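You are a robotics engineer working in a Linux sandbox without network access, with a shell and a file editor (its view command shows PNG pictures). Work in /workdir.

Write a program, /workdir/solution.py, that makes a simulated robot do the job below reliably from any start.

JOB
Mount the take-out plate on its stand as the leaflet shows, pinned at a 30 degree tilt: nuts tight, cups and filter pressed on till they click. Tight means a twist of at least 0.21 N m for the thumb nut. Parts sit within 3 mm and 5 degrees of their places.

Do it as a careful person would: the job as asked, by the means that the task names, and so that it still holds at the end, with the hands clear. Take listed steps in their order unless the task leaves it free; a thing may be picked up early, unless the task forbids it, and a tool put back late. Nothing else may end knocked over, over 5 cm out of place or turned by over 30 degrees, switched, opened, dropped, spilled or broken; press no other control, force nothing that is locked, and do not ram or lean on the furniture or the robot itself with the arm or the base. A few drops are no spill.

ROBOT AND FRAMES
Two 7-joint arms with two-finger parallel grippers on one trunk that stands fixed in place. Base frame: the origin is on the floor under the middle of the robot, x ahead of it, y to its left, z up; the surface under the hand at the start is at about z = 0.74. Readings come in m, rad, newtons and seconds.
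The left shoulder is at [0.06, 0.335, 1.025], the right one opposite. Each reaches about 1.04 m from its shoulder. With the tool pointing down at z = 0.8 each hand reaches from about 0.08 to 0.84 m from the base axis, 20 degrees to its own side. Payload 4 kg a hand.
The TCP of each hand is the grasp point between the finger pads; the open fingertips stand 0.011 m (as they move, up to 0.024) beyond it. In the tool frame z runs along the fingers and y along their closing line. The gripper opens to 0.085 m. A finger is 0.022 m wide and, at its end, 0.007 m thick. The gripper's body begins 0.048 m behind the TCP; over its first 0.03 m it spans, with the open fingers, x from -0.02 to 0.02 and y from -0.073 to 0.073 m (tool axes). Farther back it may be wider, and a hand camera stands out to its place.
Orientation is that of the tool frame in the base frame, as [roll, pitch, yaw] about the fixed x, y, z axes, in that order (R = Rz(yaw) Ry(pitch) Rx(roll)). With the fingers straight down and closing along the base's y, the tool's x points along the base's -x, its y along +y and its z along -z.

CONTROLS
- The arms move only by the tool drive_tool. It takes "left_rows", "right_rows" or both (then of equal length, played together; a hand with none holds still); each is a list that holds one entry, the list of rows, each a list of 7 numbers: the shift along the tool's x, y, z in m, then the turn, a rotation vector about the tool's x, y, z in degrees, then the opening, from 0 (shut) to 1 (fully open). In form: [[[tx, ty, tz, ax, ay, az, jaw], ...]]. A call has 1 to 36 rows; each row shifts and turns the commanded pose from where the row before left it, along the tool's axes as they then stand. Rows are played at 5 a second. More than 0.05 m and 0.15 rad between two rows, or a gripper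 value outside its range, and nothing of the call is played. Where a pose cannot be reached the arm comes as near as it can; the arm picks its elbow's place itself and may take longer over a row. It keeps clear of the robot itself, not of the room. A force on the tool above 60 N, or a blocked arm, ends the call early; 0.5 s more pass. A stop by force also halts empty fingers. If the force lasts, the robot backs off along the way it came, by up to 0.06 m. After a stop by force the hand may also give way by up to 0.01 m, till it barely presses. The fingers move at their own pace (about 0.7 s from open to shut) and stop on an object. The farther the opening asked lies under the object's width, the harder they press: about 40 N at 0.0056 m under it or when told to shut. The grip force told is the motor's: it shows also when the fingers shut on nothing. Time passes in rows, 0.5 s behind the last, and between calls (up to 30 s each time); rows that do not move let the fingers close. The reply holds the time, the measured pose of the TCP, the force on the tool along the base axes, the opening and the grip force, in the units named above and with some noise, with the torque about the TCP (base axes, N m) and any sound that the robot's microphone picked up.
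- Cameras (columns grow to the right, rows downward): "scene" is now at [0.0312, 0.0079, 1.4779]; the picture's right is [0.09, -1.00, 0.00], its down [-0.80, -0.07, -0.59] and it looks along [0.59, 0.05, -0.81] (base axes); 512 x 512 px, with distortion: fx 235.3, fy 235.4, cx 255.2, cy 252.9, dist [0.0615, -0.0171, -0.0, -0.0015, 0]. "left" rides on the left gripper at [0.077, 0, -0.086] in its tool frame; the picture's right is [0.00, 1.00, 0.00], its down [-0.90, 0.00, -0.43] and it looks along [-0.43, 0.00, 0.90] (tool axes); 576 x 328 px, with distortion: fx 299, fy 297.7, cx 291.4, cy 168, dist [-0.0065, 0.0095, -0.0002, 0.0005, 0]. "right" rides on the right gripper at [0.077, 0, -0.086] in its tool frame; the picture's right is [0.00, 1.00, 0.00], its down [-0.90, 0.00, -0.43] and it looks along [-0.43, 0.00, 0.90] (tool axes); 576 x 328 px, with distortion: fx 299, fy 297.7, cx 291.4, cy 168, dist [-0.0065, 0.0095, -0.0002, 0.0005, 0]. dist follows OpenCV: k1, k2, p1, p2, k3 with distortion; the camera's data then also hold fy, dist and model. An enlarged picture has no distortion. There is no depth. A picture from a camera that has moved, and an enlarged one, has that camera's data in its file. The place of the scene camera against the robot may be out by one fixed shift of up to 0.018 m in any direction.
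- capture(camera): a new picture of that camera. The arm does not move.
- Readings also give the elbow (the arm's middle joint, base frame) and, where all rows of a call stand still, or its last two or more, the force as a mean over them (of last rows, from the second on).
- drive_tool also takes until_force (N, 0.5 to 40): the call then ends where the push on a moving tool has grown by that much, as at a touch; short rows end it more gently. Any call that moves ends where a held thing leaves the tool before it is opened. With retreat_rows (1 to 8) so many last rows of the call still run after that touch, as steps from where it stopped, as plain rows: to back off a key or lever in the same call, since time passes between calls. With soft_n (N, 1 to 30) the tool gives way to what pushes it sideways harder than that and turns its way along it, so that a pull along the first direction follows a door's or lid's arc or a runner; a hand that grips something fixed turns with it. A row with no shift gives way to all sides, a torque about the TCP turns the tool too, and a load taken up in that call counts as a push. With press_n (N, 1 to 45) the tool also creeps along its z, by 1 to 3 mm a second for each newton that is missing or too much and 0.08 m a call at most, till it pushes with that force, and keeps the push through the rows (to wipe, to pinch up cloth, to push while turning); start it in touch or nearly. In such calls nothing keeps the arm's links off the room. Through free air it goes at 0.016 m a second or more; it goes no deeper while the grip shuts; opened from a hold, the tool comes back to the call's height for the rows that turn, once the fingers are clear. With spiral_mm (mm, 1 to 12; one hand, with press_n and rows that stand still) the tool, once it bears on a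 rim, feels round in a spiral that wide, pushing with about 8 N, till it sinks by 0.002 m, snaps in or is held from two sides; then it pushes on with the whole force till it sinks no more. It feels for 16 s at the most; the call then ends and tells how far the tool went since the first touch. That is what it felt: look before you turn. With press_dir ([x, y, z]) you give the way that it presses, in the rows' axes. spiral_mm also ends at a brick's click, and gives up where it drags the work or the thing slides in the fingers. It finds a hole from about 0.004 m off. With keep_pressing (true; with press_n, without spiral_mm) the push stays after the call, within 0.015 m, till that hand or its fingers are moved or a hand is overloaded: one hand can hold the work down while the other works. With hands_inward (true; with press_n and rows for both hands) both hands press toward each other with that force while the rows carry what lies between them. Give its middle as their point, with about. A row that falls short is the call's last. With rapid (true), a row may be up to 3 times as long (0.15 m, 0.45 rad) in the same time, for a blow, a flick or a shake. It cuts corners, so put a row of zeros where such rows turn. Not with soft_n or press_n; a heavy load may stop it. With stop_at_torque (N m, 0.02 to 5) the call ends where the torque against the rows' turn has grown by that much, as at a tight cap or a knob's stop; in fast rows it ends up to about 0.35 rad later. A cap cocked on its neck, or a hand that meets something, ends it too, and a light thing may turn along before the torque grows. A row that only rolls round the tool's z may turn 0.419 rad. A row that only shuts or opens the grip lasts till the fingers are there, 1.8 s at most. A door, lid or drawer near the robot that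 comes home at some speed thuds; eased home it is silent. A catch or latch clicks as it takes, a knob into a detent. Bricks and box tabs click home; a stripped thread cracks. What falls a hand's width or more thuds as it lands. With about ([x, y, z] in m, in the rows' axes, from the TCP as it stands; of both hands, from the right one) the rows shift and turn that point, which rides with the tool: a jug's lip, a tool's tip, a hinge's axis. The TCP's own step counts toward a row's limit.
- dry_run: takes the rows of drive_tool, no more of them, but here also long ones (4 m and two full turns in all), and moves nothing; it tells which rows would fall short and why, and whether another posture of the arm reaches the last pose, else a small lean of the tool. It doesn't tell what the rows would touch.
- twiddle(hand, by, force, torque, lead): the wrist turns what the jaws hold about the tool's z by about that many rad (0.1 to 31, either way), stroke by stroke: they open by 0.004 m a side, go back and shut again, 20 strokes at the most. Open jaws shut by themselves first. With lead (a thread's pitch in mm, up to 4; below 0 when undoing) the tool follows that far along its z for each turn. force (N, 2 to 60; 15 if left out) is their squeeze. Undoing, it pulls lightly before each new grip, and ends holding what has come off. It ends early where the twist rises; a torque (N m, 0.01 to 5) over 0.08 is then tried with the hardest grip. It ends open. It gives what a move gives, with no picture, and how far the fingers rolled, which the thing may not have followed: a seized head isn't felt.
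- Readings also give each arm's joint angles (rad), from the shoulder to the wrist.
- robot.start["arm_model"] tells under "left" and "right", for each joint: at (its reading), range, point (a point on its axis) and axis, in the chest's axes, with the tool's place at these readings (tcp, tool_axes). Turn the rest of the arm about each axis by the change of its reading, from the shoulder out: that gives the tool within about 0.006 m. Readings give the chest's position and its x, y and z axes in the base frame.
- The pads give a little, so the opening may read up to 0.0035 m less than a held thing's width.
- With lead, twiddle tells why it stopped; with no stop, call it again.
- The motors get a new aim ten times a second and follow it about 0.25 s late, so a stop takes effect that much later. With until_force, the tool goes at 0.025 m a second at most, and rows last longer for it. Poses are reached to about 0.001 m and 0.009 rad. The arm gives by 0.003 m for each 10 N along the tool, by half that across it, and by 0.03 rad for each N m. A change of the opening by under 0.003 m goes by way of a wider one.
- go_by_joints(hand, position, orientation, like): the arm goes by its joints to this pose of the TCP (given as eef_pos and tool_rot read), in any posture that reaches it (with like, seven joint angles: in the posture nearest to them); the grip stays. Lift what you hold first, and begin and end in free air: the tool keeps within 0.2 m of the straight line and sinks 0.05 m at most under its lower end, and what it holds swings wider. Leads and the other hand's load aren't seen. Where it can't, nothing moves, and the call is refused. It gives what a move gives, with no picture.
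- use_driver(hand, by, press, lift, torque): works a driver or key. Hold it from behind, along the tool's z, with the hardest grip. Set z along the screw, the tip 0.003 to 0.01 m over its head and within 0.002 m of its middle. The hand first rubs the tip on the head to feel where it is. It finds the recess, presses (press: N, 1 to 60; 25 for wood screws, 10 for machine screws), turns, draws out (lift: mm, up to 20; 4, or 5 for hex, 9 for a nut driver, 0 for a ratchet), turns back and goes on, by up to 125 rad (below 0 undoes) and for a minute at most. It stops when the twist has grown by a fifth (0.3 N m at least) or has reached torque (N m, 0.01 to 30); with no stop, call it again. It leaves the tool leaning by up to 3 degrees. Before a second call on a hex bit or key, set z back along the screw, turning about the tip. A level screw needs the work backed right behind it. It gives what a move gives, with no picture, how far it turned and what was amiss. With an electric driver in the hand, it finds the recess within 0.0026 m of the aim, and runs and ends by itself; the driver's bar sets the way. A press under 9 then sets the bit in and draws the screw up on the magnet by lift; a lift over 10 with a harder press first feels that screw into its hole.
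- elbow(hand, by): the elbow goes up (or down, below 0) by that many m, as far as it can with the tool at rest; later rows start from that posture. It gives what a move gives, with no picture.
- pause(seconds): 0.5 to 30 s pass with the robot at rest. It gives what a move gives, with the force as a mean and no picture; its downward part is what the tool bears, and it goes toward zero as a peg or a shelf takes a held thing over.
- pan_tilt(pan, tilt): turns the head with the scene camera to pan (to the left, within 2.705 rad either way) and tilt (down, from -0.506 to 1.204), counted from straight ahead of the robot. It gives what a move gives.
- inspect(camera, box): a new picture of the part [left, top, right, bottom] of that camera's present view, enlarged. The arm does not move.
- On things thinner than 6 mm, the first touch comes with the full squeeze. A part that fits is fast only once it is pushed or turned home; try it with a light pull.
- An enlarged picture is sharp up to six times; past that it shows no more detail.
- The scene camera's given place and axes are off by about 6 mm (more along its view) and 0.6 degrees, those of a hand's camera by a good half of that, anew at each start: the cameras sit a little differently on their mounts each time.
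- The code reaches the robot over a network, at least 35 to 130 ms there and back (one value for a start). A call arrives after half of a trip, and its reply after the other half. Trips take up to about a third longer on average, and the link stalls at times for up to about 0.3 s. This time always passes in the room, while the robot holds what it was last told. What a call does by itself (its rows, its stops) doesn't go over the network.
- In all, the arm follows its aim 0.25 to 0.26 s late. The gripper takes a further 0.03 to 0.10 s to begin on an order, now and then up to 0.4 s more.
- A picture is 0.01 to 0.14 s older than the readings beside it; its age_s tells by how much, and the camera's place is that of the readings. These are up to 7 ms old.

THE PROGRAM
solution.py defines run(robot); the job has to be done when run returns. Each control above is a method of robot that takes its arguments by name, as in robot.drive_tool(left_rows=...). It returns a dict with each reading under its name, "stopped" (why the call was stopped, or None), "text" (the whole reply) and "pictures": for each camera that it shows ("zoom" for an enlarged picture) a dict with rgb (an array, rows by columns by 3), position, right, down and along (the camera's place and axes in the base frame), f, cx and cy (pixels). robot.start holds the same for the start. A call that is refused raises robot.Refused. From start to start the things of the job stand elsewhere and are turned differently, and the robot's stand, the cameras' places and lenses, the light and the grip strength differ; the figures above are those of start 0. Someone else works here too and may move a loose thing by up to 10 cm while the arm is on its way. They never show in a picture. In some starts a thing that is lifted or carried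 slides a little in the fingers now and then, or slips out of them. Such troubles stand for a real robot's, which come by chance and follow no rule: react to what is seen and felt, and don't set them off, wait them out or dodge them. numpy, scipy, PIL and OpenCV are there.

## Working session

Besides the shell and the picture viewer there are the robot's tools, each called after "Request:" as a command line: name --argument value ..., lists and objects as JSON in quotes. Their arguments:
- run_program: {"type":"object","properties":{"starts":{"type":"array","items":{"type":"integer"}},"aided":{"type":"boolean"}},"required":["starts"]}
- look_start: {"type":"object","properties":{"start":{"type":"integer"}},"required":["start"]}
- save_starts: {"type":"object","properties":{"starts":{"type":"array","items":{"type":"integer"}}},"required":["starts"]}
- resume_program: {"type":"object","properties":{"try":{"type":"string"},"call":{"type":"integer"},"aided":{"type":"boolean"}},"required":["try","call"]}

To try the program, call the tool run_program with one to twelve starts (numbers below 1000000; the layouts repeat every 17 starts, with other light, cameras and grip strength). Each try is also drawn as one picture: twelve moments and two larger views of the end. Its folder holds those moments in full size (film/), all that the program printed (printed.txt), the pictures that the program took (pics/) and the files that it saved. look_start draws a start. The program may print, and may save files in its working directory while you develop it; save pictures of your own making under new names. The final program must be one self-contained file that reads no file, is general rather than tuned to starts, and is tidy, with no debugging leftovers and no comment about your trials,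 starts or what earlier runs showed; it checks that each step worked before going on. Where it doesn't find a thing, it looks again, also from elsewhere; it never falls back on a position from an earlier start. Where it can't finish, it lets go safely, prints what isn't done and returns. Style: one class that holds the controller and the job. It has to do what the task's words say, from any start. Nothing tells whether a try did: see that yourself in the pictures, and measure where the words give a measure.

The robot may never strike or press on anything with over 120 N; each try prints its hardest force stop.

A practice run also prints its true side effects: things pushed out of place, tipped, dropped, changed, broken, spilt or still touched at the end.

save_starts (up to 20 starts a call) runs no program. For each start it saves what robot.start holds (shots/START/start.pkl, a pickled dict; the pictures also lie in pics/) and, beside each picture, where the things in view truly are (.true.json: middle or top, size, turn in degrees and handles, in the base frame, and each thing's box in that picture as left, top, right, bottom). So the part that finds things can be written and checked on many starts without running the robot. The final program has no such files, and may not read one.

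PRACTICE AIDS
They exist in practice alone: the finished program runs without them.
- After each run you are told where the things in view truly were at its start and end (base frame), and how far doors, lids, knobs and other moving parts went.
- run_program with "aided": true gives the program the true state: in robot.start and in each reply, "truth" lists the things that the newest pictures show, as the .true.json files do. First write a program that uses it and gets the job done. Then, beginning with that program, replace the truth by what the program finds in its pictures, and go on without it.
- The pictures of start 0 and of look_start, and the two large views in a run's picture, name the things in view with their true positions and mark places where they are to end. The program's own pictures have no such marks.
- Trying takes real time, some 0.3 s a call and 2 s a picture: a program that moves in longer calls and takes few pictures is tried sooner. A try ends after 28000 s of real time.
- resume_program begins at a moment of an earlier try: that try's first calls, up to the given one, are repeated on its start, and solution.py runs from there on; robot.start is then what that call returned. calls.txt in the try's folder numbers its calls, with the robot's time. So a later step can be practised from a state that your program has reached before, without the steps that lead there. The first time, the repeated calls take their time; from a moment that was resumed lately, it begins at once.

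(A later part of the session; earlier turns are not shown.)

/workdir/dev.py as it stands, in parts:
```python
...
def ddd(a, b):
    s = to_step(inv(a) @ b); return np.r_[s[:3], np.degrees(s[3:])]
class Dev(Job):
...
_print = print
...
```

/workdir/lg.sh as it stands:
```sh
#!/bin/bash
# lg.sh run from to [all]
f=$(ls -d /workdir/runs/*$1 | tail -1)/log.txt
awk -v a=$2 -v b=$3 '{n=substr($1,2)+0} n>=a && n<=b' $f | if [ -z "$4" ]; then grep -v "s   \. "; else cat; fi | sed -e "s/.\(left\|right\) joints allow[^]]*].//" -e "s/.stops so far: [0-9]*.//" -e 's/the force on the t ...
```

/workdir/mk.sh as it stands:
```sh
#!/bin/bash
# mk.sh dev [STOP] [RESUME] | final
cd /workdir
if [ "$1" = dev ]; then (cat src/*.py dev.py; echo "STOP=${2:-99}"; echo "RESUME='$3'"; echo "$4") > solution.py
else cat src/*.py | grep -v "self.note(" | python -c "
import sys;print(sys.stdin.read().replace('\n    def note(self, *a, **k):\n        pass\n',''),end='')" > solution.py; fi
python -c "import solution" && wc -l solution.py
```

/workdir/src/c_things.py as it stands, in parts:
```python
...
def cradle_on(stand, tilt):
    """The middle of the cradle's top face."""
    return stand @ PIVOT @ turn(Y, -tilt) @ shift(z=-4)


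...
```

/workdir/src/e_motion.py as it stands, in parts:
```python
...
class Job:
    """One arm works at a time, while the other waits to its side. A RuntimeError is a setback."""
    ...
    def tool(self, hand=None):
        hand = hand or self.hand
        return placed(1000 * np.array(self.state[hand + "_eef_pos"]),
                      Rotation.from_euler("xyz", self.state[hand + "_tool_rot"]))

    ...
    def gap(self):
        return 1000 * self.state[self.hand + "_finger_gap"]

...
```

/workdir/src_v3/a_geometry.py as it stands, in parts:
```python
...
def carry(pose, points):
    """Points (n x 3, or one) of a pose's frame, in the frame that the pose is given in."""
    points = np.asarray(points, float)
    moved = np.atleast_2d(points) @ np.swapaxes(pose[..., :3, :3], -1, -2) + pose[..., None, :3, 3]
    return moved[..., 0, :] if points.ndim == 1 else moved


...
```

```bash
cd /workdir; cat src/e_motion.py src/f_looking.py
```

```text
# ---------------------------------------------------------------- the controller and the job

TRIES = 6
CELLS = grid(range(-220, 381, 10), range(-640, 641, 10), (0,)).reshape(-1, 129, 3)
SURVEY = np.vstack([grid((-90, 140), (-520, -300, 300, 520), (0,)), grid((-130, 130), (0,), (0,))])


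class Job:
    """One arm works at a time, while the other waits to its side. A RuntimeError is a setback."""

    def __init__(self, robot):
        self.robot, self.state, self.lenses = robot, robot.start, robot.start["pictures"]
        chest = placed(1000 * np.array(self.state["chest position"]),
                       Rotation.from_matrix(np.transpose(self.state["chest axes"])))
        self.arms = {hand: make_arm(self.state["arm_model"][hand], chest, self.tool(hand)) for hand in HANDS}
        self.mounts, self.tones = {}, {}
        self.hand, self.aim, self.opening = HANDS[0], self.tool(HANDS[0]), FULL_GAP
        self.held, self.way_out, self.clicked = None, None, False
        self.stand, self.tilt, self.leaflet = None, 0.0, None
        self.sightings, self.done, self.bare = [], [], np.zeros(CELLS.shape[:2], np.uint8)
        self.attempt, self.dice = 0, np.random.default_rng(0)

    # ------------------------------------------------------------ readings and plain moves

    def tool(self, hand=None):
        hand = hand or self.hand
        return placed(1000 * np.array(self.state[hand + "_eef_pos"]),
                      Rotation.from_euler("xyz", self.state[hand + "_tool_rot"]))

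    def angles(self, hand=None):
        return np.array(self.state[(hand or self.hand) + "_joint angles"])

    def gap(self):
        return 1000 * self.state[self.hand + "_finger_gap"]

    def command(self, control, **arguments):
        """Calls a control that moves the robot, and tells why it stopped, if it did."""
        try:
            self.state = getattr(self.robot, control)(**arguments)
        except self.robot.Refused as refusal:
            raise RuntimeError(f"the robot refused a move ({refusal})") from refusal
        self.clicked |= bool(re.search(r"heard:.*(click|snap)", self.state["text"]))
        if self.held and self.opening == 0 and self.gap() < 3:
            self.aim = self.tool()
            raise RuntimeError(f"the {self.held.kind.name} slipped out of the fingers")
        return self.state["stopped"]

    def drive(self, steps, **options):
        rows = [[*map(float, step[:3] / 1000), *map(float, np.degrees(step[3:])), float(self.opening / FULL_GAP)]
                for step in steps]
        return self.command("drive_tool", **{self.hand + "_rows": [rows]}, **options)

    def open_to(self, gap):
        if gap != self.opening:
            self.opening = min(gap, FULL_GAP)
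            self.drive(np.zeros((1, 6)))

    def follow(self, poses, **options):
        """Drives through the poses, a row for each; tells why the tool stopped, if it did."""
        for first in range(0, len(poses), 36):
            path = [self.aim, *poses[first:first + 36]]
            stopped = self.drive([to_step(inv(a) @ b) for a, b in zip(path, path[1:])], **options)
            self.aim = self.tool() if stopped else path[-1]
            if stopped:
                return stopped
        return None

    def slide(self, pose, stride, **options):
        """Goes straight to a pose, in rows of about a stride."""
        return self.follow(spaced([self.aim, pose], stride, 0.1), **options)

    def go(self, pose, angles):
        """One move by the joints."""
        yaw = np.arctan2(pose[Y, X], pose[X, X])
        rest = turn(Z, -np.degrees(yaw)) @ pose
        orientation = [np.arctan2(-rest[Y, Z], rest[Y, Y]), np.arctan2(-rest[Z, X], rest[X, X]), yaw]
        stopped = self.command("go_by_joints", hand=self.hand, position=(pose[:3, 3] / 1000).tolist(),
                               orientation=[float(a) for a in orientation], like=angles.tolist())
        self.aim = self.tool() if stopped else pose
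        if stopped or norm(self.tool()[:3, 3] - pose[:3, 3]) > 10:
            raise RuntimeError(f"the arm did not arrive ({stopped})")

    # ------------------------------------------------------------ moves through the room

    def place_of(self, seat):
        return cradle_on(self.stand, self.tilt) @ seat.pose

    def fixtures(self, without=None):
        """The stand with all that is mounted on it, and the leaflet; the stand's base comes first."""
        solids = stand_solids(self.stand, self.tilt)
        for seat in self.done:
            solids += [] if seat is without else part_solids(seat.kind, self.place_of(seat))
        if self.leaflet is not None:
            solids.append(block(self.leaflet @ LEAFLET_LEAN, (-4, -216, 4), (12, 216, 305)))
        return solids

    def room(self, floor=0.0):
        """The table, raised by floor, the head's pole, the wall and the leaflet's prop."""
        solids = [block(np.eye(4), (-3000, -3000, 0), (3000, 3000, TABLE + floor)), HEAD_POLE]
        if self.stand is not None:
            solids.append(block(self.stand, (420, -2000, 0), (900, 2000, 2000)))
        if self.leaflet is not None:
            solids.append(block(self.leaflet @ LEAFLET_LEAN, (-8, -220, -10), (170, 220, 310)))
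        return solids

    def solids(self, floor=0.0):
        return self.room(floor) + ([] if self.stand is None else self.fixtures())

    def litter(self, but):
        """The room that the loose parts take up, but for one at a point."""
        return [drum(shift(*seen.point[:2], TABLE), seen.kind.radius + 8, 0, CLUTTER) for seen in self.sightings
                if seen.trust > 0.3 and norm(seen.point - but) > seen.kind.radius + 25]

    def other_arm(self, hand):
        other = HANDS[hand == HANDS[0]]
        frames = joint_frames(self.arms[other], self.angles(other))
        return [drum(shift(*p), 70, -70, 70) for p in link_points(frames)] + [drum(frames[7], 115, -320, 35)]

    def balls(self):
        """The balls that cover the working hand and its load."""
        balls = hand_balls(self.gap())
        return np.vstack([balls, part_balls(self.held.kind, self.held.pose)]) if self.held else balls

    def room_along(self, first, last, solids):
        """The least clearance of the arm and its load on the straight way between two postures."""
        frames = joint_frames(self.arms[self.hand], np.linspace(first, last, int(abs(last - first).max() / 0.02) + 2))
        return min(clearance(frames[7], self.balls(), solids).min(), distance(link_points(frames), solids).min() - 65)

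    def route(self, goal):
        """Postures that lead to the goal clear of everything known."""
        arm, start, solids = self.arms[self.hand], self.angles(), self.solids(CLUTTER) + self.other_arm(self.hand)
        nodes = [start, goal]
        for angles in (start, goal, (start + goal) / 2):
            tool = joint_frames(arm, angles)[7]
            inward = unit((arm.shoulder - tool[:3, 3]) * (1, 1, 0))
            for away in (70 * UP, -70 * tool[:3, Z], 160 * UP + 40 * inward, 260 * UP + 140 * inward):
                nodes.append(solve_joints(arm, shift(*away + 15 * self.attempt * self.dice.normal(size=3)) @ tool, angles))
        room = [self.room_along(node, node, solids) for node in nodes]
        queue, reached = [(0.0, True, [0])], set()
        while queue:
            cost, checked, way = heapq.heappop(queue)
            here = way[-1]
            if here in reached:
                continue
            if not checked:
                least = self.room_along(nodes[way[-2]], nodes[here], solids)
                if least > min(12, room[way[-2]] - 2, room[here] - 2):
                    tight = max(0, 15 - least) / 4 * norm(nodes[here] - nodes[way[-2]])
                    heapq.heappush(queue, (cost + tight, True, way))
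            elif here == 1:
                return [nodes[k] for k in way[1:]]
            else:
                reached.add(here)
                for k, node in enumerate(nodes):
                    if k == 1 or room[k] > min(4, room[here]):
                        heapq.heappush(queue, (cost + 0.5 + norm(node - nodes[here]), False, way + [k]))
        raise RuntimeError("there is no clear way for the arm")

    def travel(self, pose, angles):
        """Goes to a pose in legs so short that the robot keeps to the way that was checked."""
        arm, legs = self.arms[self.hand], self.route(angles)
        while legs:
            tools = joint_frames(arm, np.linspace(self.angles(), legs[0], 15))[7]
            path = tools[:, :3, 3]
            if (norm(path - np.linspace(path[0], path[-1], 15), axis=1).max() > 150
                    or path[:, Z].min() < path[[0, -1], Z].min() - 30):
                legs.insert(0, (self.angles() + legs[0]) / 2)
            else:
                self.go(tools[-1] if len(legs) > 1 else pose, legs.pop(0))

    def raised(self, path):
        """A tool's path lifted just clear of everything, and its cost: high, awkward or near the table's edge is bad."""
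        lifts = np.arange(0, 301, 10)
        solids = self.solids(TRAYS) + self.litter(self.held.origin[:3, 3]) + self.other_arm(self.hand)
        solids += [drum(shift(*arm.shoulder), 100, -400, 100) for arm in self.arms.values()]
        room = clearance(shift(z=lifts)[:, None] @ path, self.balls(), solids).min(-1)
        spans = norm(path[:, None, :3, 3] - path[:, :3, 3], axis=-1)
        blocked = room < np.minimum(8, (room[0, [0, -1]] - 2 + spans[:, [0, -1]] / 10).min(1))
        needed = (blocked * (lifts[:, None] + 10)).max(0)
        path = shift(z=(needed - np.maximum(1.5 * spans - 25, 0)).max(1)) @ path
        x, _, height = carry(inv(self.stand), path[:, :3, 3]).T
        strain = min(self.effort(self.hand, path)[1].max(), 20)
        cost = height.max() + np.mean(height + np.maximum(-110 - x, 0)) + np.trace(spans, 1) / 20 + 20 * strain
        return path, np.inf if blocked[-1].any() else cost

    def convey(self, pose, angles):
        """Takes a load to a pose at a gentle pace, low and over the table, turning the way that the wrist allows."""
        tools = joint_frames(self.arms[self.hand], np.linspace(self.angles(), angles, 30))[7]
        twist = np.degrees(sum(to_step(inv(a) @ b)[3 + Z] for a, b in zip(tools, tools[1:])))
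        step, shares = to_step(inv(self.aim) @ pose @ turn(Z, -twist)), np.linspace(0, 1, 60)
        path = np.array([self.aim @ from_step(step * share) for share in shares]) @ turn(Z, twist * shares)
        first, last = carry(inv(self.stand), path[[0, -1], :3, 3])
        beside, options = 195 + self.held.kind.radius, []
        for lane in ((), (-60,), (-90,), (-120,)):
            detour = grid(lane, np.clip([first[Y], last[Y]], -beside, beside), [TRAYS])
            corners = carry(self.stand, [first, *detour, last])
            ends = np.cumsum([0, *norm(np.diff(corners, axis=0), axis=1)])
            path[:, :3, 3] = np.transpose([np.interp(shares * ends[-1], ends, values) for values in corners.T])
            options.append(self.raised(path))
        path, cost = min(options, key=lambda pair: pair[1])
        if np.isfinite(cost) and (stopped := self.follow(spaced([self.aim, *path, pose], 20, 0.12))):
            raise RuntimeError(f"the arm did not arrive ({stopped})")
        if apart(self.tool(), pose) > 4:
            self.travel(pose, angles)

    def hover(self, tool, way):
        """Goes to the start of the way in to a tool pose, in the posture that suits that pose."""
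        above, angles = shift(*way) @ tool, self.effort(self.hand, tool[None], self.angles() if self.held else None)[0]
        angles = solve_joints(self.arms[self.hand], above, angles[0])
        if self.held:
            self.convey(above, angles)
        else:
            self.travel(above, angles)

    def back_off(self):
        """Leaves the work along the way that the hand came."""
        way, self.way_out = self.way_out, None
        if way is not None:
            self.aim = self.tool()
            self.slide(shift(*way) @ self.aim, 15)

    def park(self):
        arm = self.arms[self.hand]
        side = np.sign(arm.shoulder[Y])
        poses = shift(*arm.shoulder + (130, 340 * side, 115)) @ turn(Z, np.arange(0, 360, 30)) @ turn(Y, 180)
        angles, cost = self.effort(self.hand, poses)
        if norm(self.tool()[:3, 3] - poses[0, :3, 3]) > 20:
            self.travel(poses[cost.argmin()], angles[cost.argmin()])

    def use(self, hand):
        if hand != self.hand:
            self.park()
            self.hand, self.aim = hand, self.tool(hand)
            self.opening = min(self.gap(), FULL_GAP)

    def effort(self, hand, tools, loaded=None):
        """Postures for tool poses and their costs; a hand keeps near the posture in which it took its load.

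        After a setback chance has a say, so that other ways are tried.
        """
        near, tie = (self.angles(hand), 0.2) if loaded is None else (loaded, 1.0)
        angles, cost = postures(self.arms[hand], tools, near, tie)
        cost[distance(link_points(joint_frames(self.arms[hand], angles)), self.room(CLUTTER)).min(0) < 80] = np.inf
        return angles, cost + 0.6 * self.attempt * self.dice.random(len(cost))

    # ------------------------------------------------------------ looking

    def camera(self):
        return self.tool() @ self.mounts.get(self.hand, CAMERA_MOUNT)

    def develop(self, picture):
        view = make_view(picture, self.camera(), finger_solids(self.tool(), self.gap()))
        if self.hand in self.tones:
            sort_colours(view, self.tones[self.hand], self.fixtures()[1:])
        return view

    def frame(self):
        """All that the working hand's camera shows."""
        view = self.develop(self.robot.capture(camera=self.hand)["pictures"][self.hand])
        if self.hand in self.tones and not self.held:
            self.take_stock(view)
        return view

    def zoom(self, kind, point):
        """A picture enlarged to suit a part at a point."""
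        if kind is PLATE:
            return self.frame()
        lens, (x, y, z) = self.lenses[self.hand], np.maximum(carry(inv(self.camera()), point), (-np.inf, -np.inf, 50))
        size = np.array(np.shape(lens["rgb"])[1::-1])
        half = size / 2 * min((kind.length + 45) * lens["f"] / z / size[1], 0.6)
        middle = np.clip(np.array([x, y]) * lens["f"] / z + (lens["cx"], lens["cy"]), half, size - half)
        box = [round(float(edge)) for edge in np.r_[middle - half, middle + half]]
        return self.develop(self.robot.inspect(camera=self.hand, box=box)["pictures"]["zoom"])

    def viewpoint(self, hand, target, reach, slope, unlike):
        """The cost, hand, tool pose and posture of the best view of a point, other than the given views."""
        azimuth, slopes, roll = grid(range(0, 360, 30), (10, 25, 38, 50, 62), range(0, 360, 30)).T
        cameras = shift(*target) @ turn(Z, azimuth) @ turn(Y, 180 - slopes) @ turn(Z, roll) @ shift(z=-reach)
        tools = cameras @ inv(CAMERA_MOUNT)
        angles, cost = self.effort(hand, tools)
        cost += abs(slopes - slope) / 25 + angle_between(tools[:, :3, Z], -UP) / 120 + 0.8 * (hand != self.hand)
        cost += 6 * hidden(target + 14 * grid((-1, 1), (-1, 1), (0,))[:, None], cameras[:, :3, 3], self.fixtures()).mean(0)
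        for view in unlike:
            cost += np.maximum(0, 45 - angle_between(cameras[:, :3, Z], view.camera[:3, Z])) / 12
            cost += np.maximum(0, 70 - angle_between(cameras[:, :3, X], view.camera[:3, X])) / 70
        cost[clearance(tools, hand_balls(FULL_GAP), self.solids(CLUTTER)).min(-1) < 20] = np.inf
        best = cost.argmin()
        return cost[best], hand, tools[best], angles[best]

    def look(self, target, reach, slope, unlike=(), hands=None):
        """A hand camera's view of a point, or None where no hand gets there."""
        cost, hand, tool, angles = min(self.viewpoint(hand, target, reach, slope, unlike) for hand in hands or self.mounts)
        if np.isinf(cost):
            return None
        self.use(hand)
        self.travel(tool, angles)
        self.open_to(FULL_GAP)
        return self.frame()

    def find_stand(self):
        """Finds the stand and the leaflet roughly, with the head's camera."""
        for hand in HANDS:
            self.use(hand)
            self.park()
        for pan in (self.state["head pan, tilt"][0], 0, 0.7, -0.7):
            self.command("pan_tilt", pan=pan, tilt=0.8 + 0.04 * self.attempt)
            picture = self.robot.capture(camera="scene")["pictures"]["scene"]
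            axes = np.transpose([picture[axis] for axis in ("right", "down", "along")])
            view = make_view(picture, placed(1000 * np.array(picture["position"]), Rotation.from_matrix(axes)))
            self.stand = spot_stand(view)
            self.leaflet = None if self.stand is None else spot_leaflet(view, self.stand)
            if self.leaflet is not None:
                return
        raise RuntimeError("the stand and its leaflet are not to be seen")

    def calibrate(self, hand):
        """Finds how a hand's camera sits on it, and the stand exactly."""
        views, tools = [], []
        for point in carry(self.stand, [(0, 150, 125), (-120, 0, 30), (0, -150, 125), (60, 0, 110)]):
            if view := self.look(point, 300, 38, views, [hand]):
                views.append(view)
                tools.append(self.tool())
        if len(views) > 2:
            stand = match_stand(views, self.stand, 45, 6)[0]
            mount, stand, share = fit_mount(views, tools, stand, self.tilt, (20, 20, 0.05, 0.01, 0.01, 5))
            if share < 0.38:
                raise RuntimeError(f"the {hand} camera's pictures do not fit the stand")
            self.leaflet = shift(*(stand - self.stand)[:3, 3]) @ self.leaflet
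            self.stand = stand @ from_step(to_step(inv(stand) @ self.stand) * len(self.mounts) / 2)
            self.mounts[hand], self.tones[hand] = mount, table_tone(views, stand)
            for view in views:
                sort_colours(view, self.tones[hand], self.fixtures()[1:])
                self.take_stock(view)

    def take_stock(self, view):
        """Notes where the table is bare, and what looks like a loose part."""
        pixels = project(view, carry(self.stand, CELLS))
        seen = sample(view.free, pixels) > 0.99
        self.bare[seen] = sample(view.colours["table"], pixels)[seen] > 0.3
        for sighting in self.sightings:
            sighting.trust *= 1 - 0.7 * sample(view.colours["table"], project(view, sighting.point[None]))[0]
        for kind in KINDS:
            for pixel in part_spots(view, kind):
                point = at_height(view, pixel, kind.mark + 4)
                local, scale = carry(inv(self.stand), point), pixels_per_mm(view, point)
                if scale > 0.55 and norm(CELLS[..., :2] - local[:2], axis=-1).min() < 10:
                    attached = kind in (DOWEL, CUP) and patch_length(view, kind.colour, pixel) > 7.2 * kind.radius * scale
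                    self.sighting(kind, point).trust += scale * (0.02 if attached else 1)

    def sighting(self, kind, point):
        for known in self.sightings:
            if known.kind is kind and norm(known.point - point) < 12 + kind.radius:
                known.point = point
                return known
        self.sightings.append(SimpleNamespace(kind=kind, point=point, trust=0.0, failures=0))
        return self.sightings[-1]

    def examine(self, kind, point):
        """Looks from two sides at what was sighted near a point; gives the part, if it is one."""
        frames, views, pixels = [], [], []
        for leeway in (130, 35):
            frame = self.look(point, 205 + kind.radius / 2, 30, frames)
            seen = [(at_height(frame, pixel, kind.mark + 4), pixel) for pixel in (part_spots(frame, kind) if frame else ())]
            if seen := [pair for pair in seen if norm(pair[0] - point) < leeway]:
                point, pixel = min(seen, key=lambda pair: norm(pair[0] - point))
            elif frame and frames:
                pixel = project(frame, point)
            else:
                return None
            frames.append(frame)
            pixels.append(pixel)
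            views.append(frame if kind is PLATE else self.zoom(kind, point))
        if kind is PLATE:
            pose = settle(views, kind, spot_plate(frames[0]), self.fixtures(), rise=10, rock=4)[0]
        else:
            pose = guess_part(views, kind, crossing(frames, pixels), self.fixtures())
        score = credit(views, kind, pose, self.fixtures())
        self.note("examine", kind=kind, pose=pose, score=score, views=views)
        if score < kind.credible:
            return None
        return SimpleNamespace(kind=kind, pose=pose, frames=frames, sighting=self.sighting(kind, point))

    def find(self, kind):
        """Examines the likely sightings of a part, searches the table for more, and last tries the unlikely ones."""
        places, tried = list(carry(self.stand, SURVEY)), set()
        while True:
            odds = [(seen.trust / 20 ** seen.failures, k) for k, seen in enumerate(self.sightings)
                    if seen.kind is kind and k not in tried]
            likelihood, best = max(odds, default=(0, None))
            if likelihood > (0.4 if places else 0.03 / (1 + self.attempt) ** 4):
                if part := self.examine(kind, self.sightings[best].point):
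                    return part
                tried.add(best)
                self.sightings[best].failures += 1
            elif places:
                places.sort(key=lambda place: norm(place - self.tool()[:3, 3]))
                self.look(places.pop(0), 350, 10 + 20 * (self.attempt % 3))
            else:
                raise RuntimeError(f"no loose {kind.name} is to be seen")

    def check_hold(self):
        """Looks at how the held part sits in the fingers now, and allows for it where it has slid."""
        kind, believed = self.held.kind, self.tool() @ self.held.pose
        view = self.zoom(kind, carry(believed, kind.length / 2 * UP))
        pose, share = fit_held(view, kind, believed, self.tool() @ shift(z=fingertip(self.gap()) - 4))
        self.note("hold", kind=kind, pose=pose, prior=believed, score=share, views=[view])
        self.held.pose = inv(self.tool()) @ pose
        if share < 0.15 or angle_between(pose[:3, Z], believed[:3, Z]) > 25:
            raise RuntimeError(f"the {kind.name} sits askew in the fingers")

    def in_place(self, seat):
        """Whether a part is to be seen on its seat, from where the hand is or else from two other sides."""
        kind, place, views = seat.kind, self.place_of(seat), []
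        point = carry(place, kind.mark * UP)
        while len(views) < 3 and (not views or self.look(point, 205 + kind.radius / 2, 35, views)):
            views.append(view := self.zoom(kind, point))
            pose, share = fit_part([view], kind, place, (1, 1, 2, 2, 2, 0.3), (3, 2, 2, 1.5, 1, 1), self.fixtures(seat))
            body = beyond_outline(view, kind, pose, 5) < 0
            coloured = np.sum(view.all_colours[kind.colour] * view.clear * body) / (np.sum(body) + 5)
            self.note("seated", kind=kind, pose=pose, prior=place, score=share, views=[view], more=(round(coloured, 2), round(apart(pose, place), 1)))
            if share > 0.3 and coloured > 0.2 and apart(pose, place) < 4:
                return True
        return False
```

```bash
cd /workdir; cat dev.py; cat x1.py
```

```text
import pickle, time, os, traceback
np.set_printoptions(precision=1, suppress=True, linewidth=200)
TRUE = {"index pin": "index pin", "thumb nut": "thumb nut", "dowel": "locating dowel", "filter": "vacuum filter", "cup": "bellows cup", "plate": "take-out plate"}
class Spy:
    def __init__(s, robot): s.r, s.start, s.Refused, s.n, s.truth, s.cradle = robot, robot.start, robot.Refused, 0, [], []
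    def __getattr__(s, name):
        def call(**a):
            s.n += 1; r = getattr(s.r, name)(**a)
            if r.get('truth'):
                s.truth = r['truth']; s.cradle[:] = [t for t in s.truth if 'cradle' in t['name']] or s.cradle
            return r
        return call
def ddd(a, b):
    s = to_step(inv(a) @ b); return np.r_[s[:3], np.degrees(s[3:])]
class Dev(Job):
    def __init__(s, robot):
        s.log = open('log.txt', 'w'); s.rec = open('rec.pkl', 'wb'); s.steps = 0; s.skip = 0; s.t0 = time.time()
        if 'arm_model' in robot.start and not RESUME: super().__init__(Spy(robot))
        else:
            d = pickle.load(open(RESUME, 'rb')); s.__dict__.update(d); s.robot = Spy(robot); s.robot.n = d['n']; s.skip = d['steps']; s.steps = 0
            s.done = [x for x in SEATS if x.name in [y.name for y in s.done]]
            for x in s.sightings: x.kind = [k for k in KINDS if k.name == x.kind.name][0]
    def say(s, *a): print(f"#{s.robot.n} {s.state['time']:.0f}s", *a, file=s.log, flush=True)
    def command(s, c, **a):
        try: r = super().command(c, **a)
        except RuntimeError as e: s.say('!', c, e, 'S', carry(inv(s.stand), s.tool()[:3, 3]) if s.stand is not None else '', s.angles(), np.array(a.get('like', [])), 1e3 * np.array(a.get('position', [])), s.state.get('heard')); raise
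        extra = [l[:110] for l in s.state['text'].split('\n') if not l.startswith(('time', 'left', 'right', 'chest', 'head', 'truth', 'stops so far'))]
        s.say('  .', c[:5], s.hand[0], s.tool()[:3, 3], 'F', np.array(s.state[s.hand + '_ft_force']), 'gap', round(s.gap(), 1), {k: v for k, v in a.items() if k in ('until_force', 'press_n', 'spiral_mm')} or '', extra or '')
        return r
    def develop(s, picture):
        v = super().develop(picture)
        pic = {k: x for k, x in picture.items() if k != 'rgb'}; pic['png'] = cv2.imencode('.png', picture['rgb'])[1]
        v.raw = dict(pic=pic, tool=s.tool(), gap=s.gap(), camera=v.camera, tone=s.tones.get(s.hand), hand=s.hand, n=s.robot.n, truth=s.robot.truth)
        return v
    def note(s, tag, **k):
        if 'pose' in k:
            kind = k['kind']; mid = (0, 0, 11 if kind is PLATE else kind.length / 2); c = carry(k['pose'], mid)
            T = [t for t in s.robot.truth if t['name'] == TRUE[kind.name]]; out = ''
            if T:
                t = min(T, key=lambda t: norm(np.array(t['centre']) * 1e3 - c)); k['true'] = t; R = s.tool()[:3, :3] if tag == 'hold' else np.eye(3)
                out = f"err {(c - np.array(t['centre']) * 1e3) @ R} truetilt {t['tilt']}"
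                if 'prior' in k: out += f" priorerr {(carry(k['prior'], mid) - np.array(t['centre']) * 1e3) @ R}"
            s.say(tag, kind.name, 'S', carry(inv(s.stand), c), f"tilt {angle_between(k['pose'][:3, 2], UP):.1f} score {k['score']:.2f}", f"moved {ddd(k['prior'], k['pose'])}" if 'prior' in k else '', out, k.get('more', ''))
            pickle.dump(dict(k, tag=tag, kind=kind.name, views=[v.raw for v in k['views']], fixtures=s.fixtures(), stand=s.stand), s.rec); s.rec.flush()
        elif tag == 'plan':
            p = k['plan']; s.say('plan', p.hand, 'final' if p.goal.final else f'rest {carry(inv(s.stand), p.target[:3, 3])} up {p.target[2, 2]:.0f}', np.array([q.cost for q in k['plans']]), 'lean', round(angle_between(p.grip[:3, 2], -UP)), 'part in tool', inv(p.grip)[:3, 3])
        elif tag == 'in': s.say('in', ddd(k['home'], s.tool()), 'clicked' if s.clicked else '')
        else:
            pickle.dump(dict(k, tag=tag, kind='none', views=[v.raw for v in k.pop('views')], stand=s.stand), s.rec)
            s.say(tag, {a: np.round(b, 2) for a, b in k.items()}, [t.get('now') for t in s.robot.truth if 'cradle' in t['name']])
    def recover(s):
        if s.held and s.gap() < 3 and s.robot.truth:
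            s.robot.capture(camera='scene'); s.say('LOST', [(carry(inv(s.stand), np.array(t['centre']) * 1e3), t['tilt']) for t in s.robot.truth if t['name'] == TRUE[s.held.kind.name] and not 26 < t['tilt'] < 34])
        super().recover()
    def persist(s, step, *a):
        s.steps += 1
        if s.steps <= s.skip: return
        if s.steps > STOP and step.__name__ != 'park': return
        s.say('STEP', s.steps, step.__name__, [getattr(x, 'name', x) for x in a], f'real {time.time() - s.t0:.0f} cpu {time.process_time():.0f}')
        pickle.dump(dict({k: v for k, v in s.__dict__.items() if k not in ('robot', 'log', 'rec', 't0')}, n=s.robot.n, steps=s.steps - 1), open(f'state{s.steps}.pkl', 'wb'))
        r = super().persist(step, *a)
        if step.__name__ in ('calibrate', 'find_stand'): s.say('stand', ddd(np.eye(4), s.stand), [(np.array(t['pivot']) * 1e3) for t in s.robot.truth if 'cradle' in t['name']], len(s.sightings))
        return r
_print = print
def print(*a, **k):
    if 'file' in k or not str(a[0]).startswith('Setback'): _print(*a, **k)
    elif DEV: DEV[0].say(*a)
DEV = []
def run(robot):
    d = Dev(robot); DEV[:] = [d]
    try: d.run()
    except Exception: d.say('CRASH', traceback.format_exc()); raise
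    d.robot.capture(camera='scene'); C = d.robot.cradle
    if C:
        S = shift(C[0]['pivot'][0] * 1e3, C[0]['pivot'][1] * 1e3, 740) @ turn(Z, 45 * round(np.degrees(np.arctan2(d.stand[1, 0], d.stand[0, 0])) / 45)); out = []
        for seat in SEATS:
            c = carry(cradle_on(S, 30) @ seat.pose, (0, 0, 11 if seat.kind is PLATE else seat.kind.length / 2)); T = [t for t in d.robot.truth if t['name'] == TRUE[seat.kind.name]]
            t = min(T, key=lambda t: norm(np.array(t['centre']) * 1e3 - c), default=None)
            out.append(f"{seat.name.split()[-1][:3]} {norm(np.array(t['centre']) * 1e3 - c):.1f}/{t['tilt']}" if t else 'unseen')
        d.say('FINAL', C[0]['now'], *out)
    d.say('END', f'real {time.time() - d.t0:.0f} cpu {time.process_time():.0f}')
def rep_(s, i, T0):
    C = cradle_on(s.stand, 30)
    F = np.array(s.state[s.hand + '_ft_force']) @ C[:3, :3]; Q = np.array(s.state[s.hand + '_wrist_torque']) @ C[:3, :3]
    s.robot.capture(camera=s.hand); t = min([t for t in s.robot.truth if t['name'] == 'bellows cup'], key=lambda t: norm(np.array(t['centre']) * 1e3 - s.tool()[:3, 3]))
    _print(i, ((s.aim - T0)[:3, 3] @ C[:3, :3]), ((s.tool() - T0)[:3, 3] @ C[:3, :3]), 'F', F, 'gap', round(s.gap(), 1), carry(inv(C), np.array(t['centre']) * 1e3), t['tilt'], s.clicked)
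    return F
def push(s, axis, force, **o):
    C = cradle_on(s.stand, 30); T0 = s.tool(); rep_(s, 'touch', T0)
    Job.push(s, axis, force); s.aim = s.tool(); rep_(s, 'pressed', T0)
    for i in range(6):
        s.follow([shift(*-0.7 * C[:3, X]) @ s.aim] * 4); rep_(s, i, T0)
    s.open_to(27); rep_(s, 'open', T0); s.open_to(0); rep_(s, 'shut', T0)
    for i in range(12):
        s.follow([shift(*1.5 * axis) @ s.aim] * 4)
        if rep_(s, i, T0)[2] < -25: break
Dev.push = push
```

```bash
cd /workdir; cat > x1.py <<'EOF'
def rep_(s, i, T0):
    C = cradle_on(s.stand, 30)
    F = np.array(s.state[s.hand + '_ft_force']) @ C[:3, :3]; Q = np.array(s.state[s.hand + '_wrist_torque']) @ C[:3, :3]
    s.robot.capture(camera=s.hand); t = min([t for t in s.robot.truth if t['name'] == 'bellows cup'], key=lambda t: norm(np.array(t['centre']) * 1e3 - s.tool()[:3, 3]))
    _print(i, ((s.aim - T0)[:3, 3] @ C[:3, :3]), ((s.tool() - T0)[:3, 3] @ C[:3, :3]), ddd(T0, s.tool())[3:], 'F', F, 'gap', round(s.gap(), 1), carry(inv(C), np.array(t['centre']) * 1e3), t['tilt'], s.clicked)
    return F
def push(s, axis, force, **o):
    C = cradle_on(s.stand, 30); T0 = s.tool(); rep_(s, 'touch', T0)
    Job.push(s, axis, 4, soft_n=1); s.aim = s.tool(); rep_(s, 'soft4', T0)
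    Job.push(s, axis, force, soft_n=1); s.aim = s.tool(); rep_(s, 'pressed', T0)
    if not s.clicked: Job.push(s, axis, force); s.aim = s.tool(); rep_(s, 'pressed', T0)
Dev.push = push
EOF
./mk.sh dev 15 /workdir/runs/018_start27/state15.pkl "$(cat x1.py)"; grep -n "STEP" runs/018_start31/log.txt | head -12; grep -n "STEP" runs/018_start20/log.txt | head -9
```

```text
1708 solution.py
1:#0 0s STEP 1 find_stand [] real 0 cpu 0
7:#5 12s STEP 2 calibrate ['right'] real 8 cpu 1
15:#15 36s STEP 3 calibrate ['left'] real 26 cpu 4
23:#25 75s STEP 4 tilt_cradle [] real 47 cpu 5
36:#38 100s STEP 5 mount ['index pin'] real 62 cpu 7
61:#65 150s STEP 6 press_pin [] real 96 cpu 10
71:#73 173s STEP 7 mount ['plate'] real 108 cpu 11
101:#99 240s STEP 8 mount ['left thumb nut'] real 158 cpu 13
145:#145 495s STEP 9 mount ['right thumb nut'] real 342 cpu 22
246:#253 866s STEP 10 mount ['left dowel'] real 606 cpu 50
270:#276 913s STEP 11 mount ['right dowel'] real 657 cpu 57
323:#328 1021s STEP 12 mount ['filter'] real 773 cpu 70
1:#0 0s STEP 1 find_stand [] real 0 cpu 1
6:#4 10s STEP 2 calibrate ['right'] real 7 cpu 1
13:#13 32s STEP 3 calibrate ['left'] real 22 cpu 3
21:#23 61s STEP 4 tilt_cradle [] real 40 cpu 6
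34:#36 88s STEP 5 mount ['index pin'] real 57 cpu 7
58:#61 134s STEP 6 press_pin [] real 91 cpu 11
69:#69 156s STEP 7 mount ['plate'] real 101 cpu 11
98:#95 230s STEP 8 mount ['left thumb nut'] real 154 cpu 13
128:#125 462s STEP 9 mount ['right thumb nut'] real 326 cpu 17
```

Request:
resume_program --try "018_start27" --call 393 --aided true

```text
start 27: the program ran to its end; ended at 1360 s after 31 calls; force stops 0; side effects: none; picture: runs/021_start27/film.png
truly, at the start (base frame, m): take-out plate middle [0.501, 0.368, 0.763], turned -83.0 degrees; locating dowel middle [0.601, -0.417, 0.757], turned -148.0 degrees; locating dowel middle [0.712, -0.174, 0.757], turned -123.0 degrees; index pin middle [0.598, -0.237, 0.75], turned -141.0 degrees; bellows cup middle [0.622, 0.409, 0.763], turned -72.0 degrees; bellows cup middle [0.691, 0.482, 0.75], turned -146.0 degrees; bellows cup middle [0.634, 0.365, 0.763], turned 42.0 degrees; bellows cup middle [0.802, 0.276, 0.753], turned -58.0 degrees; bellows cup middle [0.718, 0.128, 0.753], turned -129.0 degrees; bellows cup middle [0.709, 0.045, 0.753], turned 131.0 degrees; thumb nut middle [0.535, -0.218, 0.748], turned 11.0 degrees; thumb nut middle [0.667, -0.214, 0.748], turned -151.0 degrees; vacuum filter middle [0.519, -0.345, 0.754], turned -1.0 degrees; tilt cradle middle [0.6, 0.002, 0.833], turned to -0.0 degrees (shut 0.0, open 60.0); plate rest middle [0.475, 0.343, 0.746], turned -81.0 degrees; dowel holder middle [0.66, -0.35, 0.752], turned -90.0 degrees
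truly, at the end (base frame, m): take-out plate middle [0.596, 0.0, 0.841], turned -90.0 degrees; locating dowel middle [0.598, 0.073, 0.837], turned -52.0 degrees; index pin middle [0.552, -0.169, 0.807], turned 146.0 degrees; bellows cup middle [0.619, 0.103, 0.871], turned -135.0 degrees; bellows cup middle [0.691, 0.482, 0.75], turned -146.0 degrees; bellows cup middle [0.634, 0.365, 0.763], turned 42.0 degrees; bellows cup middle [0.802, 0.276, 0.753], turned -58.0 degrees; bellows cup middle [0.558, 0.103, 0.836], turned -137.0 degrees; bellows cup middle [0.589, 0.103, 0.853], turned -41.0 degrees; thumb nut middle [0.594, 0.042, 0.846], turned 71.0 degrees; thumb nut middle [0.594, -0.042, 0.846], turned -105.0 degrees; vacuum filter middle [0.588, 0.0, 0.854], turned 76.0 degrees
truly, parts that move: tilt cradle turns from 0 (shut) to 60 (open) degrees: -0 at the start, -0 to 30.1 on the way, 29.9 at the end
touch [0. 0. 0.] [0. 0. 0.] [0. 0. 0.] F [ 0.8  0.9 -1.4] gap 20.8 [ 35.4 102.7  30.9] 27 False
soft4 [ 0.2 -0.4 -0.5] [ 0.2 -0.4 -0.5] [ 0.4 -0.4  0.1] F [ 0.5 -0.6  3.6] gap 20.8 [ 34.9 102.7  30. ] 27 False
pressed [ 0.4 -0.1 -5.1] [ 0.4 -0.1 -5.1] [ 0.1 -0.7  0.1] F [-1.   0.7 10.7] gap 20.5 [ 34.6 102.7  25.6] 27 True
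Not done: middle right cup, front right cup, rear right cup.
```

```bash
cd /workdir; grep -v "^#.*  \. go_by" runs/021_start27/log.txt | cut -c1-220 | head -40; echo; ./lg.sh 018_start31 85 99 all | cut -c1-260; echo; ./lg.sh 018_start20 82 95 all | cut -c1-260
```

```text
#393 1299s STEP 15 mount ['rear left cup'] real 0 cpu 0
#396 1307s   . drive l [637.5 392.2 862.5] F [-0.8 -0.1 -0.2] gap 85.0  
#401 1315s examine cup S [ 22.9 409.1  23.5] tilt 0.0 score 0.96  err [0.4 0.4 0.5] truetilt 0 
#401 1315s plan left final [inf  4.] lean 15 part in tool [ 4.8  0.  34.2]
#402 1319s   . drive l [606.7 416.3 862.1] F [-0.4 -0.2  0. ] gap 29.8  
#404 1326s again cup S [ 23.  408.8  23.5] tilt 0.0 score 1.26 moved [ 0.1  0.4  0.  -0.  -0.   0. ] err [0.5 0.1 0.5] truetilt 0 priorerr [0.4 0.4 0.5] 
#405 1328s   . drive l [626.2 410.1 813.9] F [-0.3 -0.8 -0.6] gap 29.8  
#406 1330s   . drive l [625.9 411.4 784.2] F [ 0.4  0.  -0.9] gap 29.8 {'until_force': 6} 
#407 1331s   . drive l [626.  411.4 784.2] F [-1.   0.  -0.4] gap 21.2  
#408 1333s   . drive l [626.2 411.1 844.5] F [-0.3  0.2 -0.4] gap 20.8  
#409 1340s   . drive l [584.8 100.4 938.2] F [ 0.   0.5 -0.8] gap 20.8  
#410 1340s hold cup S [ -7.9 102.3 178.4] tilt 29.8 score 0.56 moved [ 0.  0.  0. -0.  0.  0.] err [ 0.3  0.3 -0.5] truetilt 30 priorerr [ 0.3  0.3 -0.5] 
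#411 1342s   . drive l [601.5 100.5 910. ] F [ 1.2  0.1 -0.5] gap 20.8 {'until_force': 5} 
#412 1345s   . drive l [610.  100.7 895.3] F [ 1.4  0.9 -0.8] gap 20.8 {'until_force': 5} ['stopped in row 11 (left hand): the force on the tool changed by as much as was asked; the commanded pose now l']
#412 1345s in [-0.7  0.2 -4.9 -0.2 -0.   0.1] 
#414 1347s   . drive l [610.4 100.3 895. ] F [-1.4 -0.6  3.4] gap 20.8 {'press_n': 4} 
#416 1349s   . drive l [612.9 100.6 891.1] F [-6.2  0.7  8.8] gap 20.5 {'press_n': 12} ['heard: snap']
#417 1349s in [ 1.   0.1 -0.1 -0.1 -0.7  0.1] clicked
#418 1351s   . drive l [612.8 100.7 890.9] F [ 0.  -0.1 -0.2] gap 26.4  
#419 1352s   . drive l [587.7 100.3 932.7] F [ 0.1 -0.4 -0.2] gap 26.4  
#420 1352s seated cup S [ 19.3 102.5 131.4] tilt 27.7 score 0.74 moved [-0.6 -0.2  0.3  1.2  2.4 -0. ] err [ 0.1 -0.2  0.4] truetilt 27 priorerr [0.3 0.3 0.1] (np.float64(0.93), np.float64(1.5))
#420 1352s STEP 33 park [] real 42 cpu 4
#424 1360s FINAL 29.9 pin 0.8/93 pla 0.5/30 nut 0.3/30 nut 0.3/30 dow 0.8/30 dow 146.0/30 fil 1.0/30 cup 0.7/29 cup 0.9/30 cup 0.6/27 cup 206.0/29 cup 206.0/30 cup 206.0/27
#424 1360s END real 46 cpu 4

#85 196s . go_by l [230.9 601.1 832.8] F [0.5 0. -0.1] gap 64.5 
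#86 196s again plate S [-111. 361.9 22.8] tilt 0.2 score 1.07 moved [0.1 0.3 -0. 0.1 -0. 0.1] err [-0. 0.3 -0.2] truetilt 0 priorerr [-0.2 0.5 -0.2] 
#87 198s . drive l [231.5 600.8 802.3] F [1.3 0.7 -0.5] gap 64.5 
#88 200s . drive l [230.7 601.2 771.4] F [0.6 0.3 0.5] gap 64.5 {'until_force': 6} 
#89 201s . drive l [230.7 601.2 771.6] F [0.3 -0.4 -0.2] gap 54.1 
#90 203s . drive l [229.8 599.6 831.8] F [-0.1 -0.6 -4.6] gap 54.1 
#91 211s . drive l [536.7 395.1 906.5] F [-0.2 0. -4.] gap 54.1 
#92 211s hold plate S [-36.7 -0. 158.9] tilt 30.0 score 0.28 moved [-0. 0. 0. 0. -0. 0.] err [1.6 0.4 -3.5] truetilt 30 priorerr [1.6 0.4 -3.5] 
#93 214s . drive l [548.7 406.5 876.9] F [0.4 0. -4.] gap 54.1 {'until_force': 5} 
#94 218s . drive l [559.1 416.8 851.2] F [-0.6 -2. -1.3] gap 54.1 {'until_force': 5} ['stopped in row 18: FORCE
#94 218s in [0.6 0.5 -3.2 -0. 0.1 -0.3] 
#95 220s . drive l [559.3 416.7 851.1] F [-3.9 -3.3 7.1] gap 54.1 {'press_n': 12} 
#95 220s in [0.8 0.5 -3.1 -0. 0.1 -0.3] 
#96 237s . drive l [560.7 416.5 849.6] F [-3. -4.1 2.4] gap 54.1 {'press_n': 12, 'spiral_mm': 4} ['the left tool went since the first touch: [0.0014, -0.0001, -0.0018]']
#96 237s in [1.9 0.5 -1.3 1.7 0.4 1.2] 
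#97 238s . drive l [560.5 416.8 849.7] F [-0.3 -0.3 -0.4] gap 60.9 
#98 240s . drive l [538.1 395.9 904.3] F [-0.7 -0.1 -0.4] gap 60.9 
#99 240s seated plate S [-2.5 1. 99.4] tilt 30.2 score 0.66 moved [0.1 1.2 -2. 1. -0.1 -0.9] err [0.2 1.3 -1.6] truetilt 30 priorerr [0.1 -0.1 0.1] ((0.88), (2.4))
#99 240s STEP 8 mount ['left thumb nut'] real 158 cpu 13

#82 190s . go_by l [379.8 374.1 831.7] F [0.4 -0.2 -0.4] gap 63.9 
#83 190s again plate S [-118.4 374.3 22.4] tilt 0.4 score 1.17 moved [0.3 0.1 0. 0.1 0. 0.1] err [0.9 -0.1 -0.6] truetilt 0 priorerr [0.5 -0.1 -0.6] 
#84 192s . drive l [379.4 373.6 801.7] F [-0.1 0. 0.2] gap 63.9 
#85 194s . drive l [380.6 373.8 771.1] F [-0.3 0.5 -1.2] gap 63.9 {'until_force': 6} 
#86 195s . drive l [380.8 373.7 771.4] F [-0.3 0.6 -0.9] gap 54.1 
#87 197s . drive l [379.2 375. 832.2] F [0. -0.2 -4.3] gap 54.1 
#88 204s . drive l [458.5 -1.3 907.7] F [-0.5 -0.4 -4.2] gap 54.1 
#89 204s hold plate S [-37. -0.9 159.9] tilt 30.0 score 0.27 moved [0. 0. 0. -0. -0. 0.] err [0.1 0. 0.1] truetilt 30 priorerr [0.1 0. 0.1] 
#90 206s . drive l [476.7 -0.1 877.4] F [-0.1 -0.4 -4.2] gap 54.1 {'until_force': 5} 
#91 208s . drive l [481.4 -1.2 867.1] F [0.5 0.1 -4.5] gap 54.1 {'until_force': 5} ['stopped in row 8: FORCE
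#91 208s in [0.9 0.1 -21.1 -0. -0.2 -0.1] 
#92 226s . drive l [492.6 -1.1 847.6] F [-4. 8.2 0.9] gap 54.1 {'press_n': 12, 'spiral_mm': 4} ['the left tool went since the first touch: [0.0003, -0.0004, -0.0009]']
#92 226s in [0.8 0.2 1.4 0. -0.9 1.2] 
#93 228s . drive l [492.7 -0.9 847.8] F [-0.1 1.7 0.3] gap 60.6 
#94 230s . drive l [459.1 -6.8 904.9] F [0.4 -0.2 0.1] gap 60.6 
#95 230s seated plate S [-2.1 -0.1 99.3] tilt 29.5 score 0.61 moved [0.3 0.1 -2.3 1.1 0.5 -0.7] err [2. 0.8 -1.7] truetilt 30 priorerr [0.5 0.9 0.1] ((0.83), (2.4))
#95 230s STEP 8 mount ['left thumb nut'] real 154 cpu 13
```

```bash
cd /workdir; grep -n "^def " src/d_vision.py; sed -n '/^def fit_part/,/^def guess_part/p' src/d_vision.py; sed -n '/^def fit_held/,/^$/p' src/d_vision.py
```

```text
6:def make_view(picture, camera, covers=()):
18:def project(view, points):
23:def pixels_per_mm(view, points):
27:def rays(view, pixels):
32:def at_height(view, pixels, height):
38:def sample(image, pixels):
44:def covered_by(view, solids, margin=0.0):
58:def greenness(view):
63:def match(template, pose, reach, swing):
82:def line(first, last, count):
88:def circle(pose, radius, count=24):
96:def carry_edges(pose, edges):
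100:def box_edges(low, high, bevel, eye):
112:def revolved(profile, eye):
127:def seen_from(pose, outline, eye):
132:def cradle_outline(eye):
136:def stand_outline(tilt, eye):
145:def plate_outline(eye):
153:def part_outline(kind, eye):
160:def in_sight(view, edges, solids):
165:def find_edges(view, edges, reach):
188:def edge_equations(view, edges, reach):
195:def leverage(pose, points, normals):
201:def fit(views, outline, pose, spread, reaches, solids=()):
220:def fit_mount(views, tools, stand, tilt, spread):
243:def match_stand(views, stand, reach, swing):
256:def spot_stand(view):
266:def spot_leaflet(view, stand):
279:def table_tone(views, stand):
290:def sort_colours(view, tone, fixtures):
305:def spots(view, colour, least, most):
325:def patch_length(view, colour, pixel):
332:def spot_plate(view):
344:def part_spots(view, kind):
352:def spot_tilt(views, stand):
362:def crossing(views, pixels):
369:def crowding(views, points):
380:def beyond_outline(view, kind, pose, least=0.0):
393:def colour_share(view, colour, zone):
397:def colour_fit(view, kind, pose):
403:def credit(views, kind, pose, solids):
413:def fit_part(views, kind, pose, spread, reaches, solids=()):
420:def fit_held(view, kind, pose, pads):
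431:def settle(views, kind, pose, solids, rise=4.0, rock=0.3):
443:def underside(kind, pose):
448:def guess_part(views, kind, point, solids):
def fit_part(views, kind, pose, spread, reaches, solids=()):
    """Fits a part, turning it about its mark."""
    down = shift(z=-kind.mark)
    pose, share = fit(views, partial(seen_from, down, partial(part_outline, kind)), pose @ inv(down), spread, reaches, solids)
    return pose @ down, share


def fit_held(view, kind, pose, pads):
    """Fits a part that may have slid or turned between the pads, as far as one picture can show that."""
    pivot = pads @ turn(Y, -angle_between(pads[:3, Z], (pads - view.camera)[:3, 3]))
    outline = partial(seen_from, inv(pivot) @ pose, partial(part_outline, kind))
    found = [fit([view], outline, guess, (2, 0.1, 0.2, 0.1, 6, 0.1), (4, 3, 2, 1.5, 1, 0.7, 0.7))
             for guess in pivot @ np.vstack([shift(x=[0, -3, 3]), turn(Y, [-35, -15, 15, 35])])]
    slid, share = max(found, key=lambda pair: pair[1] - apart(pair[0], pivot) / 150)
    unmoved = fit([view], outline, pivot, (0.2, 0.1, 0.2, 0.1, 0.4, 0.1), (1, 0.7, 0.7))[1]
    return (slid @ inv(pivot) @ pose, share) if share > unmoved + 0.15 else (pose, unmoved)


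def settle(views, kind, pose, solids, rise=4.0, rock=0.3):
    """Fits a loose part that may rise and rock by so much; also scores how well the pose explains the views."""
    upward = abs(pose[Z, :3])
    spread = np.r_[4 * (1 - upward) + rise * upward, 15 * upward + rock * (1 - upward)]
    if kind is PLATE:
        return fit_part(views, kind, pose, spread, (8, 6, 4, 3, 2, 1.5, 1, 1), solids)
    pose, share = fit_part(views, kind, pose, np.r_[spread[:5], 0.01], (5, 4, 3, 3, 2, 2, 1.5, 1, 1), solids)
    spine = carry(pose, np.linspace(3, kind.length - 3, 12)[:, None] * UP)
    bare = np.mean([sample(view.colours["table"], project(view, spine)) for view in views]) * (upward[Z] < 0.7)
    return pose, share + np.mean([colour_fit(view, kind, pose) for view in views]) - bare


def underside(kind, pose):
    """The height of a round part's lowest point."""
    return min(carry(pose, [(0, 0, 0), (0, 0, kind.length)])[:, Z]) - kind.width / 2 * abs(pose[Z, X])


def guess_part(views, kind, point, solids):
def fit_held(view, kind, pose, pads):
    """Fits a part that may have slid or turned between the pads, as far as one picture can show that."""
    pivot = pads @ turn(Y, -angle_between(pads[:3, Z], (pads - view.camera)[:3, 3]))
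    outline = partial(seen_from, inv(pivot) @ pose, partial(part_outline, kind))
    found = [fit([view], outline, guess, (2, 0.1, 0.2, 0.1, 6, 0.1), (4, 3, 2, 1.5, 1, 0.7, 0.7))
             for guess in pivot @ np.vstack([shift(x=[0, -3, 3]), turn(Y, [-35, -15, 15, 35])])]
    slid, share = max(found, key=lambda pair: pair[1] - apart(pair[0], pivot) / 150)
    unmoved = fit([view], outline, pivot, (0.2, 0.1, 0.2, 0.1, 0.4, 0.1), (1, 0.7, 0.7))[1]
    return (slid @ inv(pivot) @ pose, share) if share > unmoved + 0.15 else (pose, unmoved)
```

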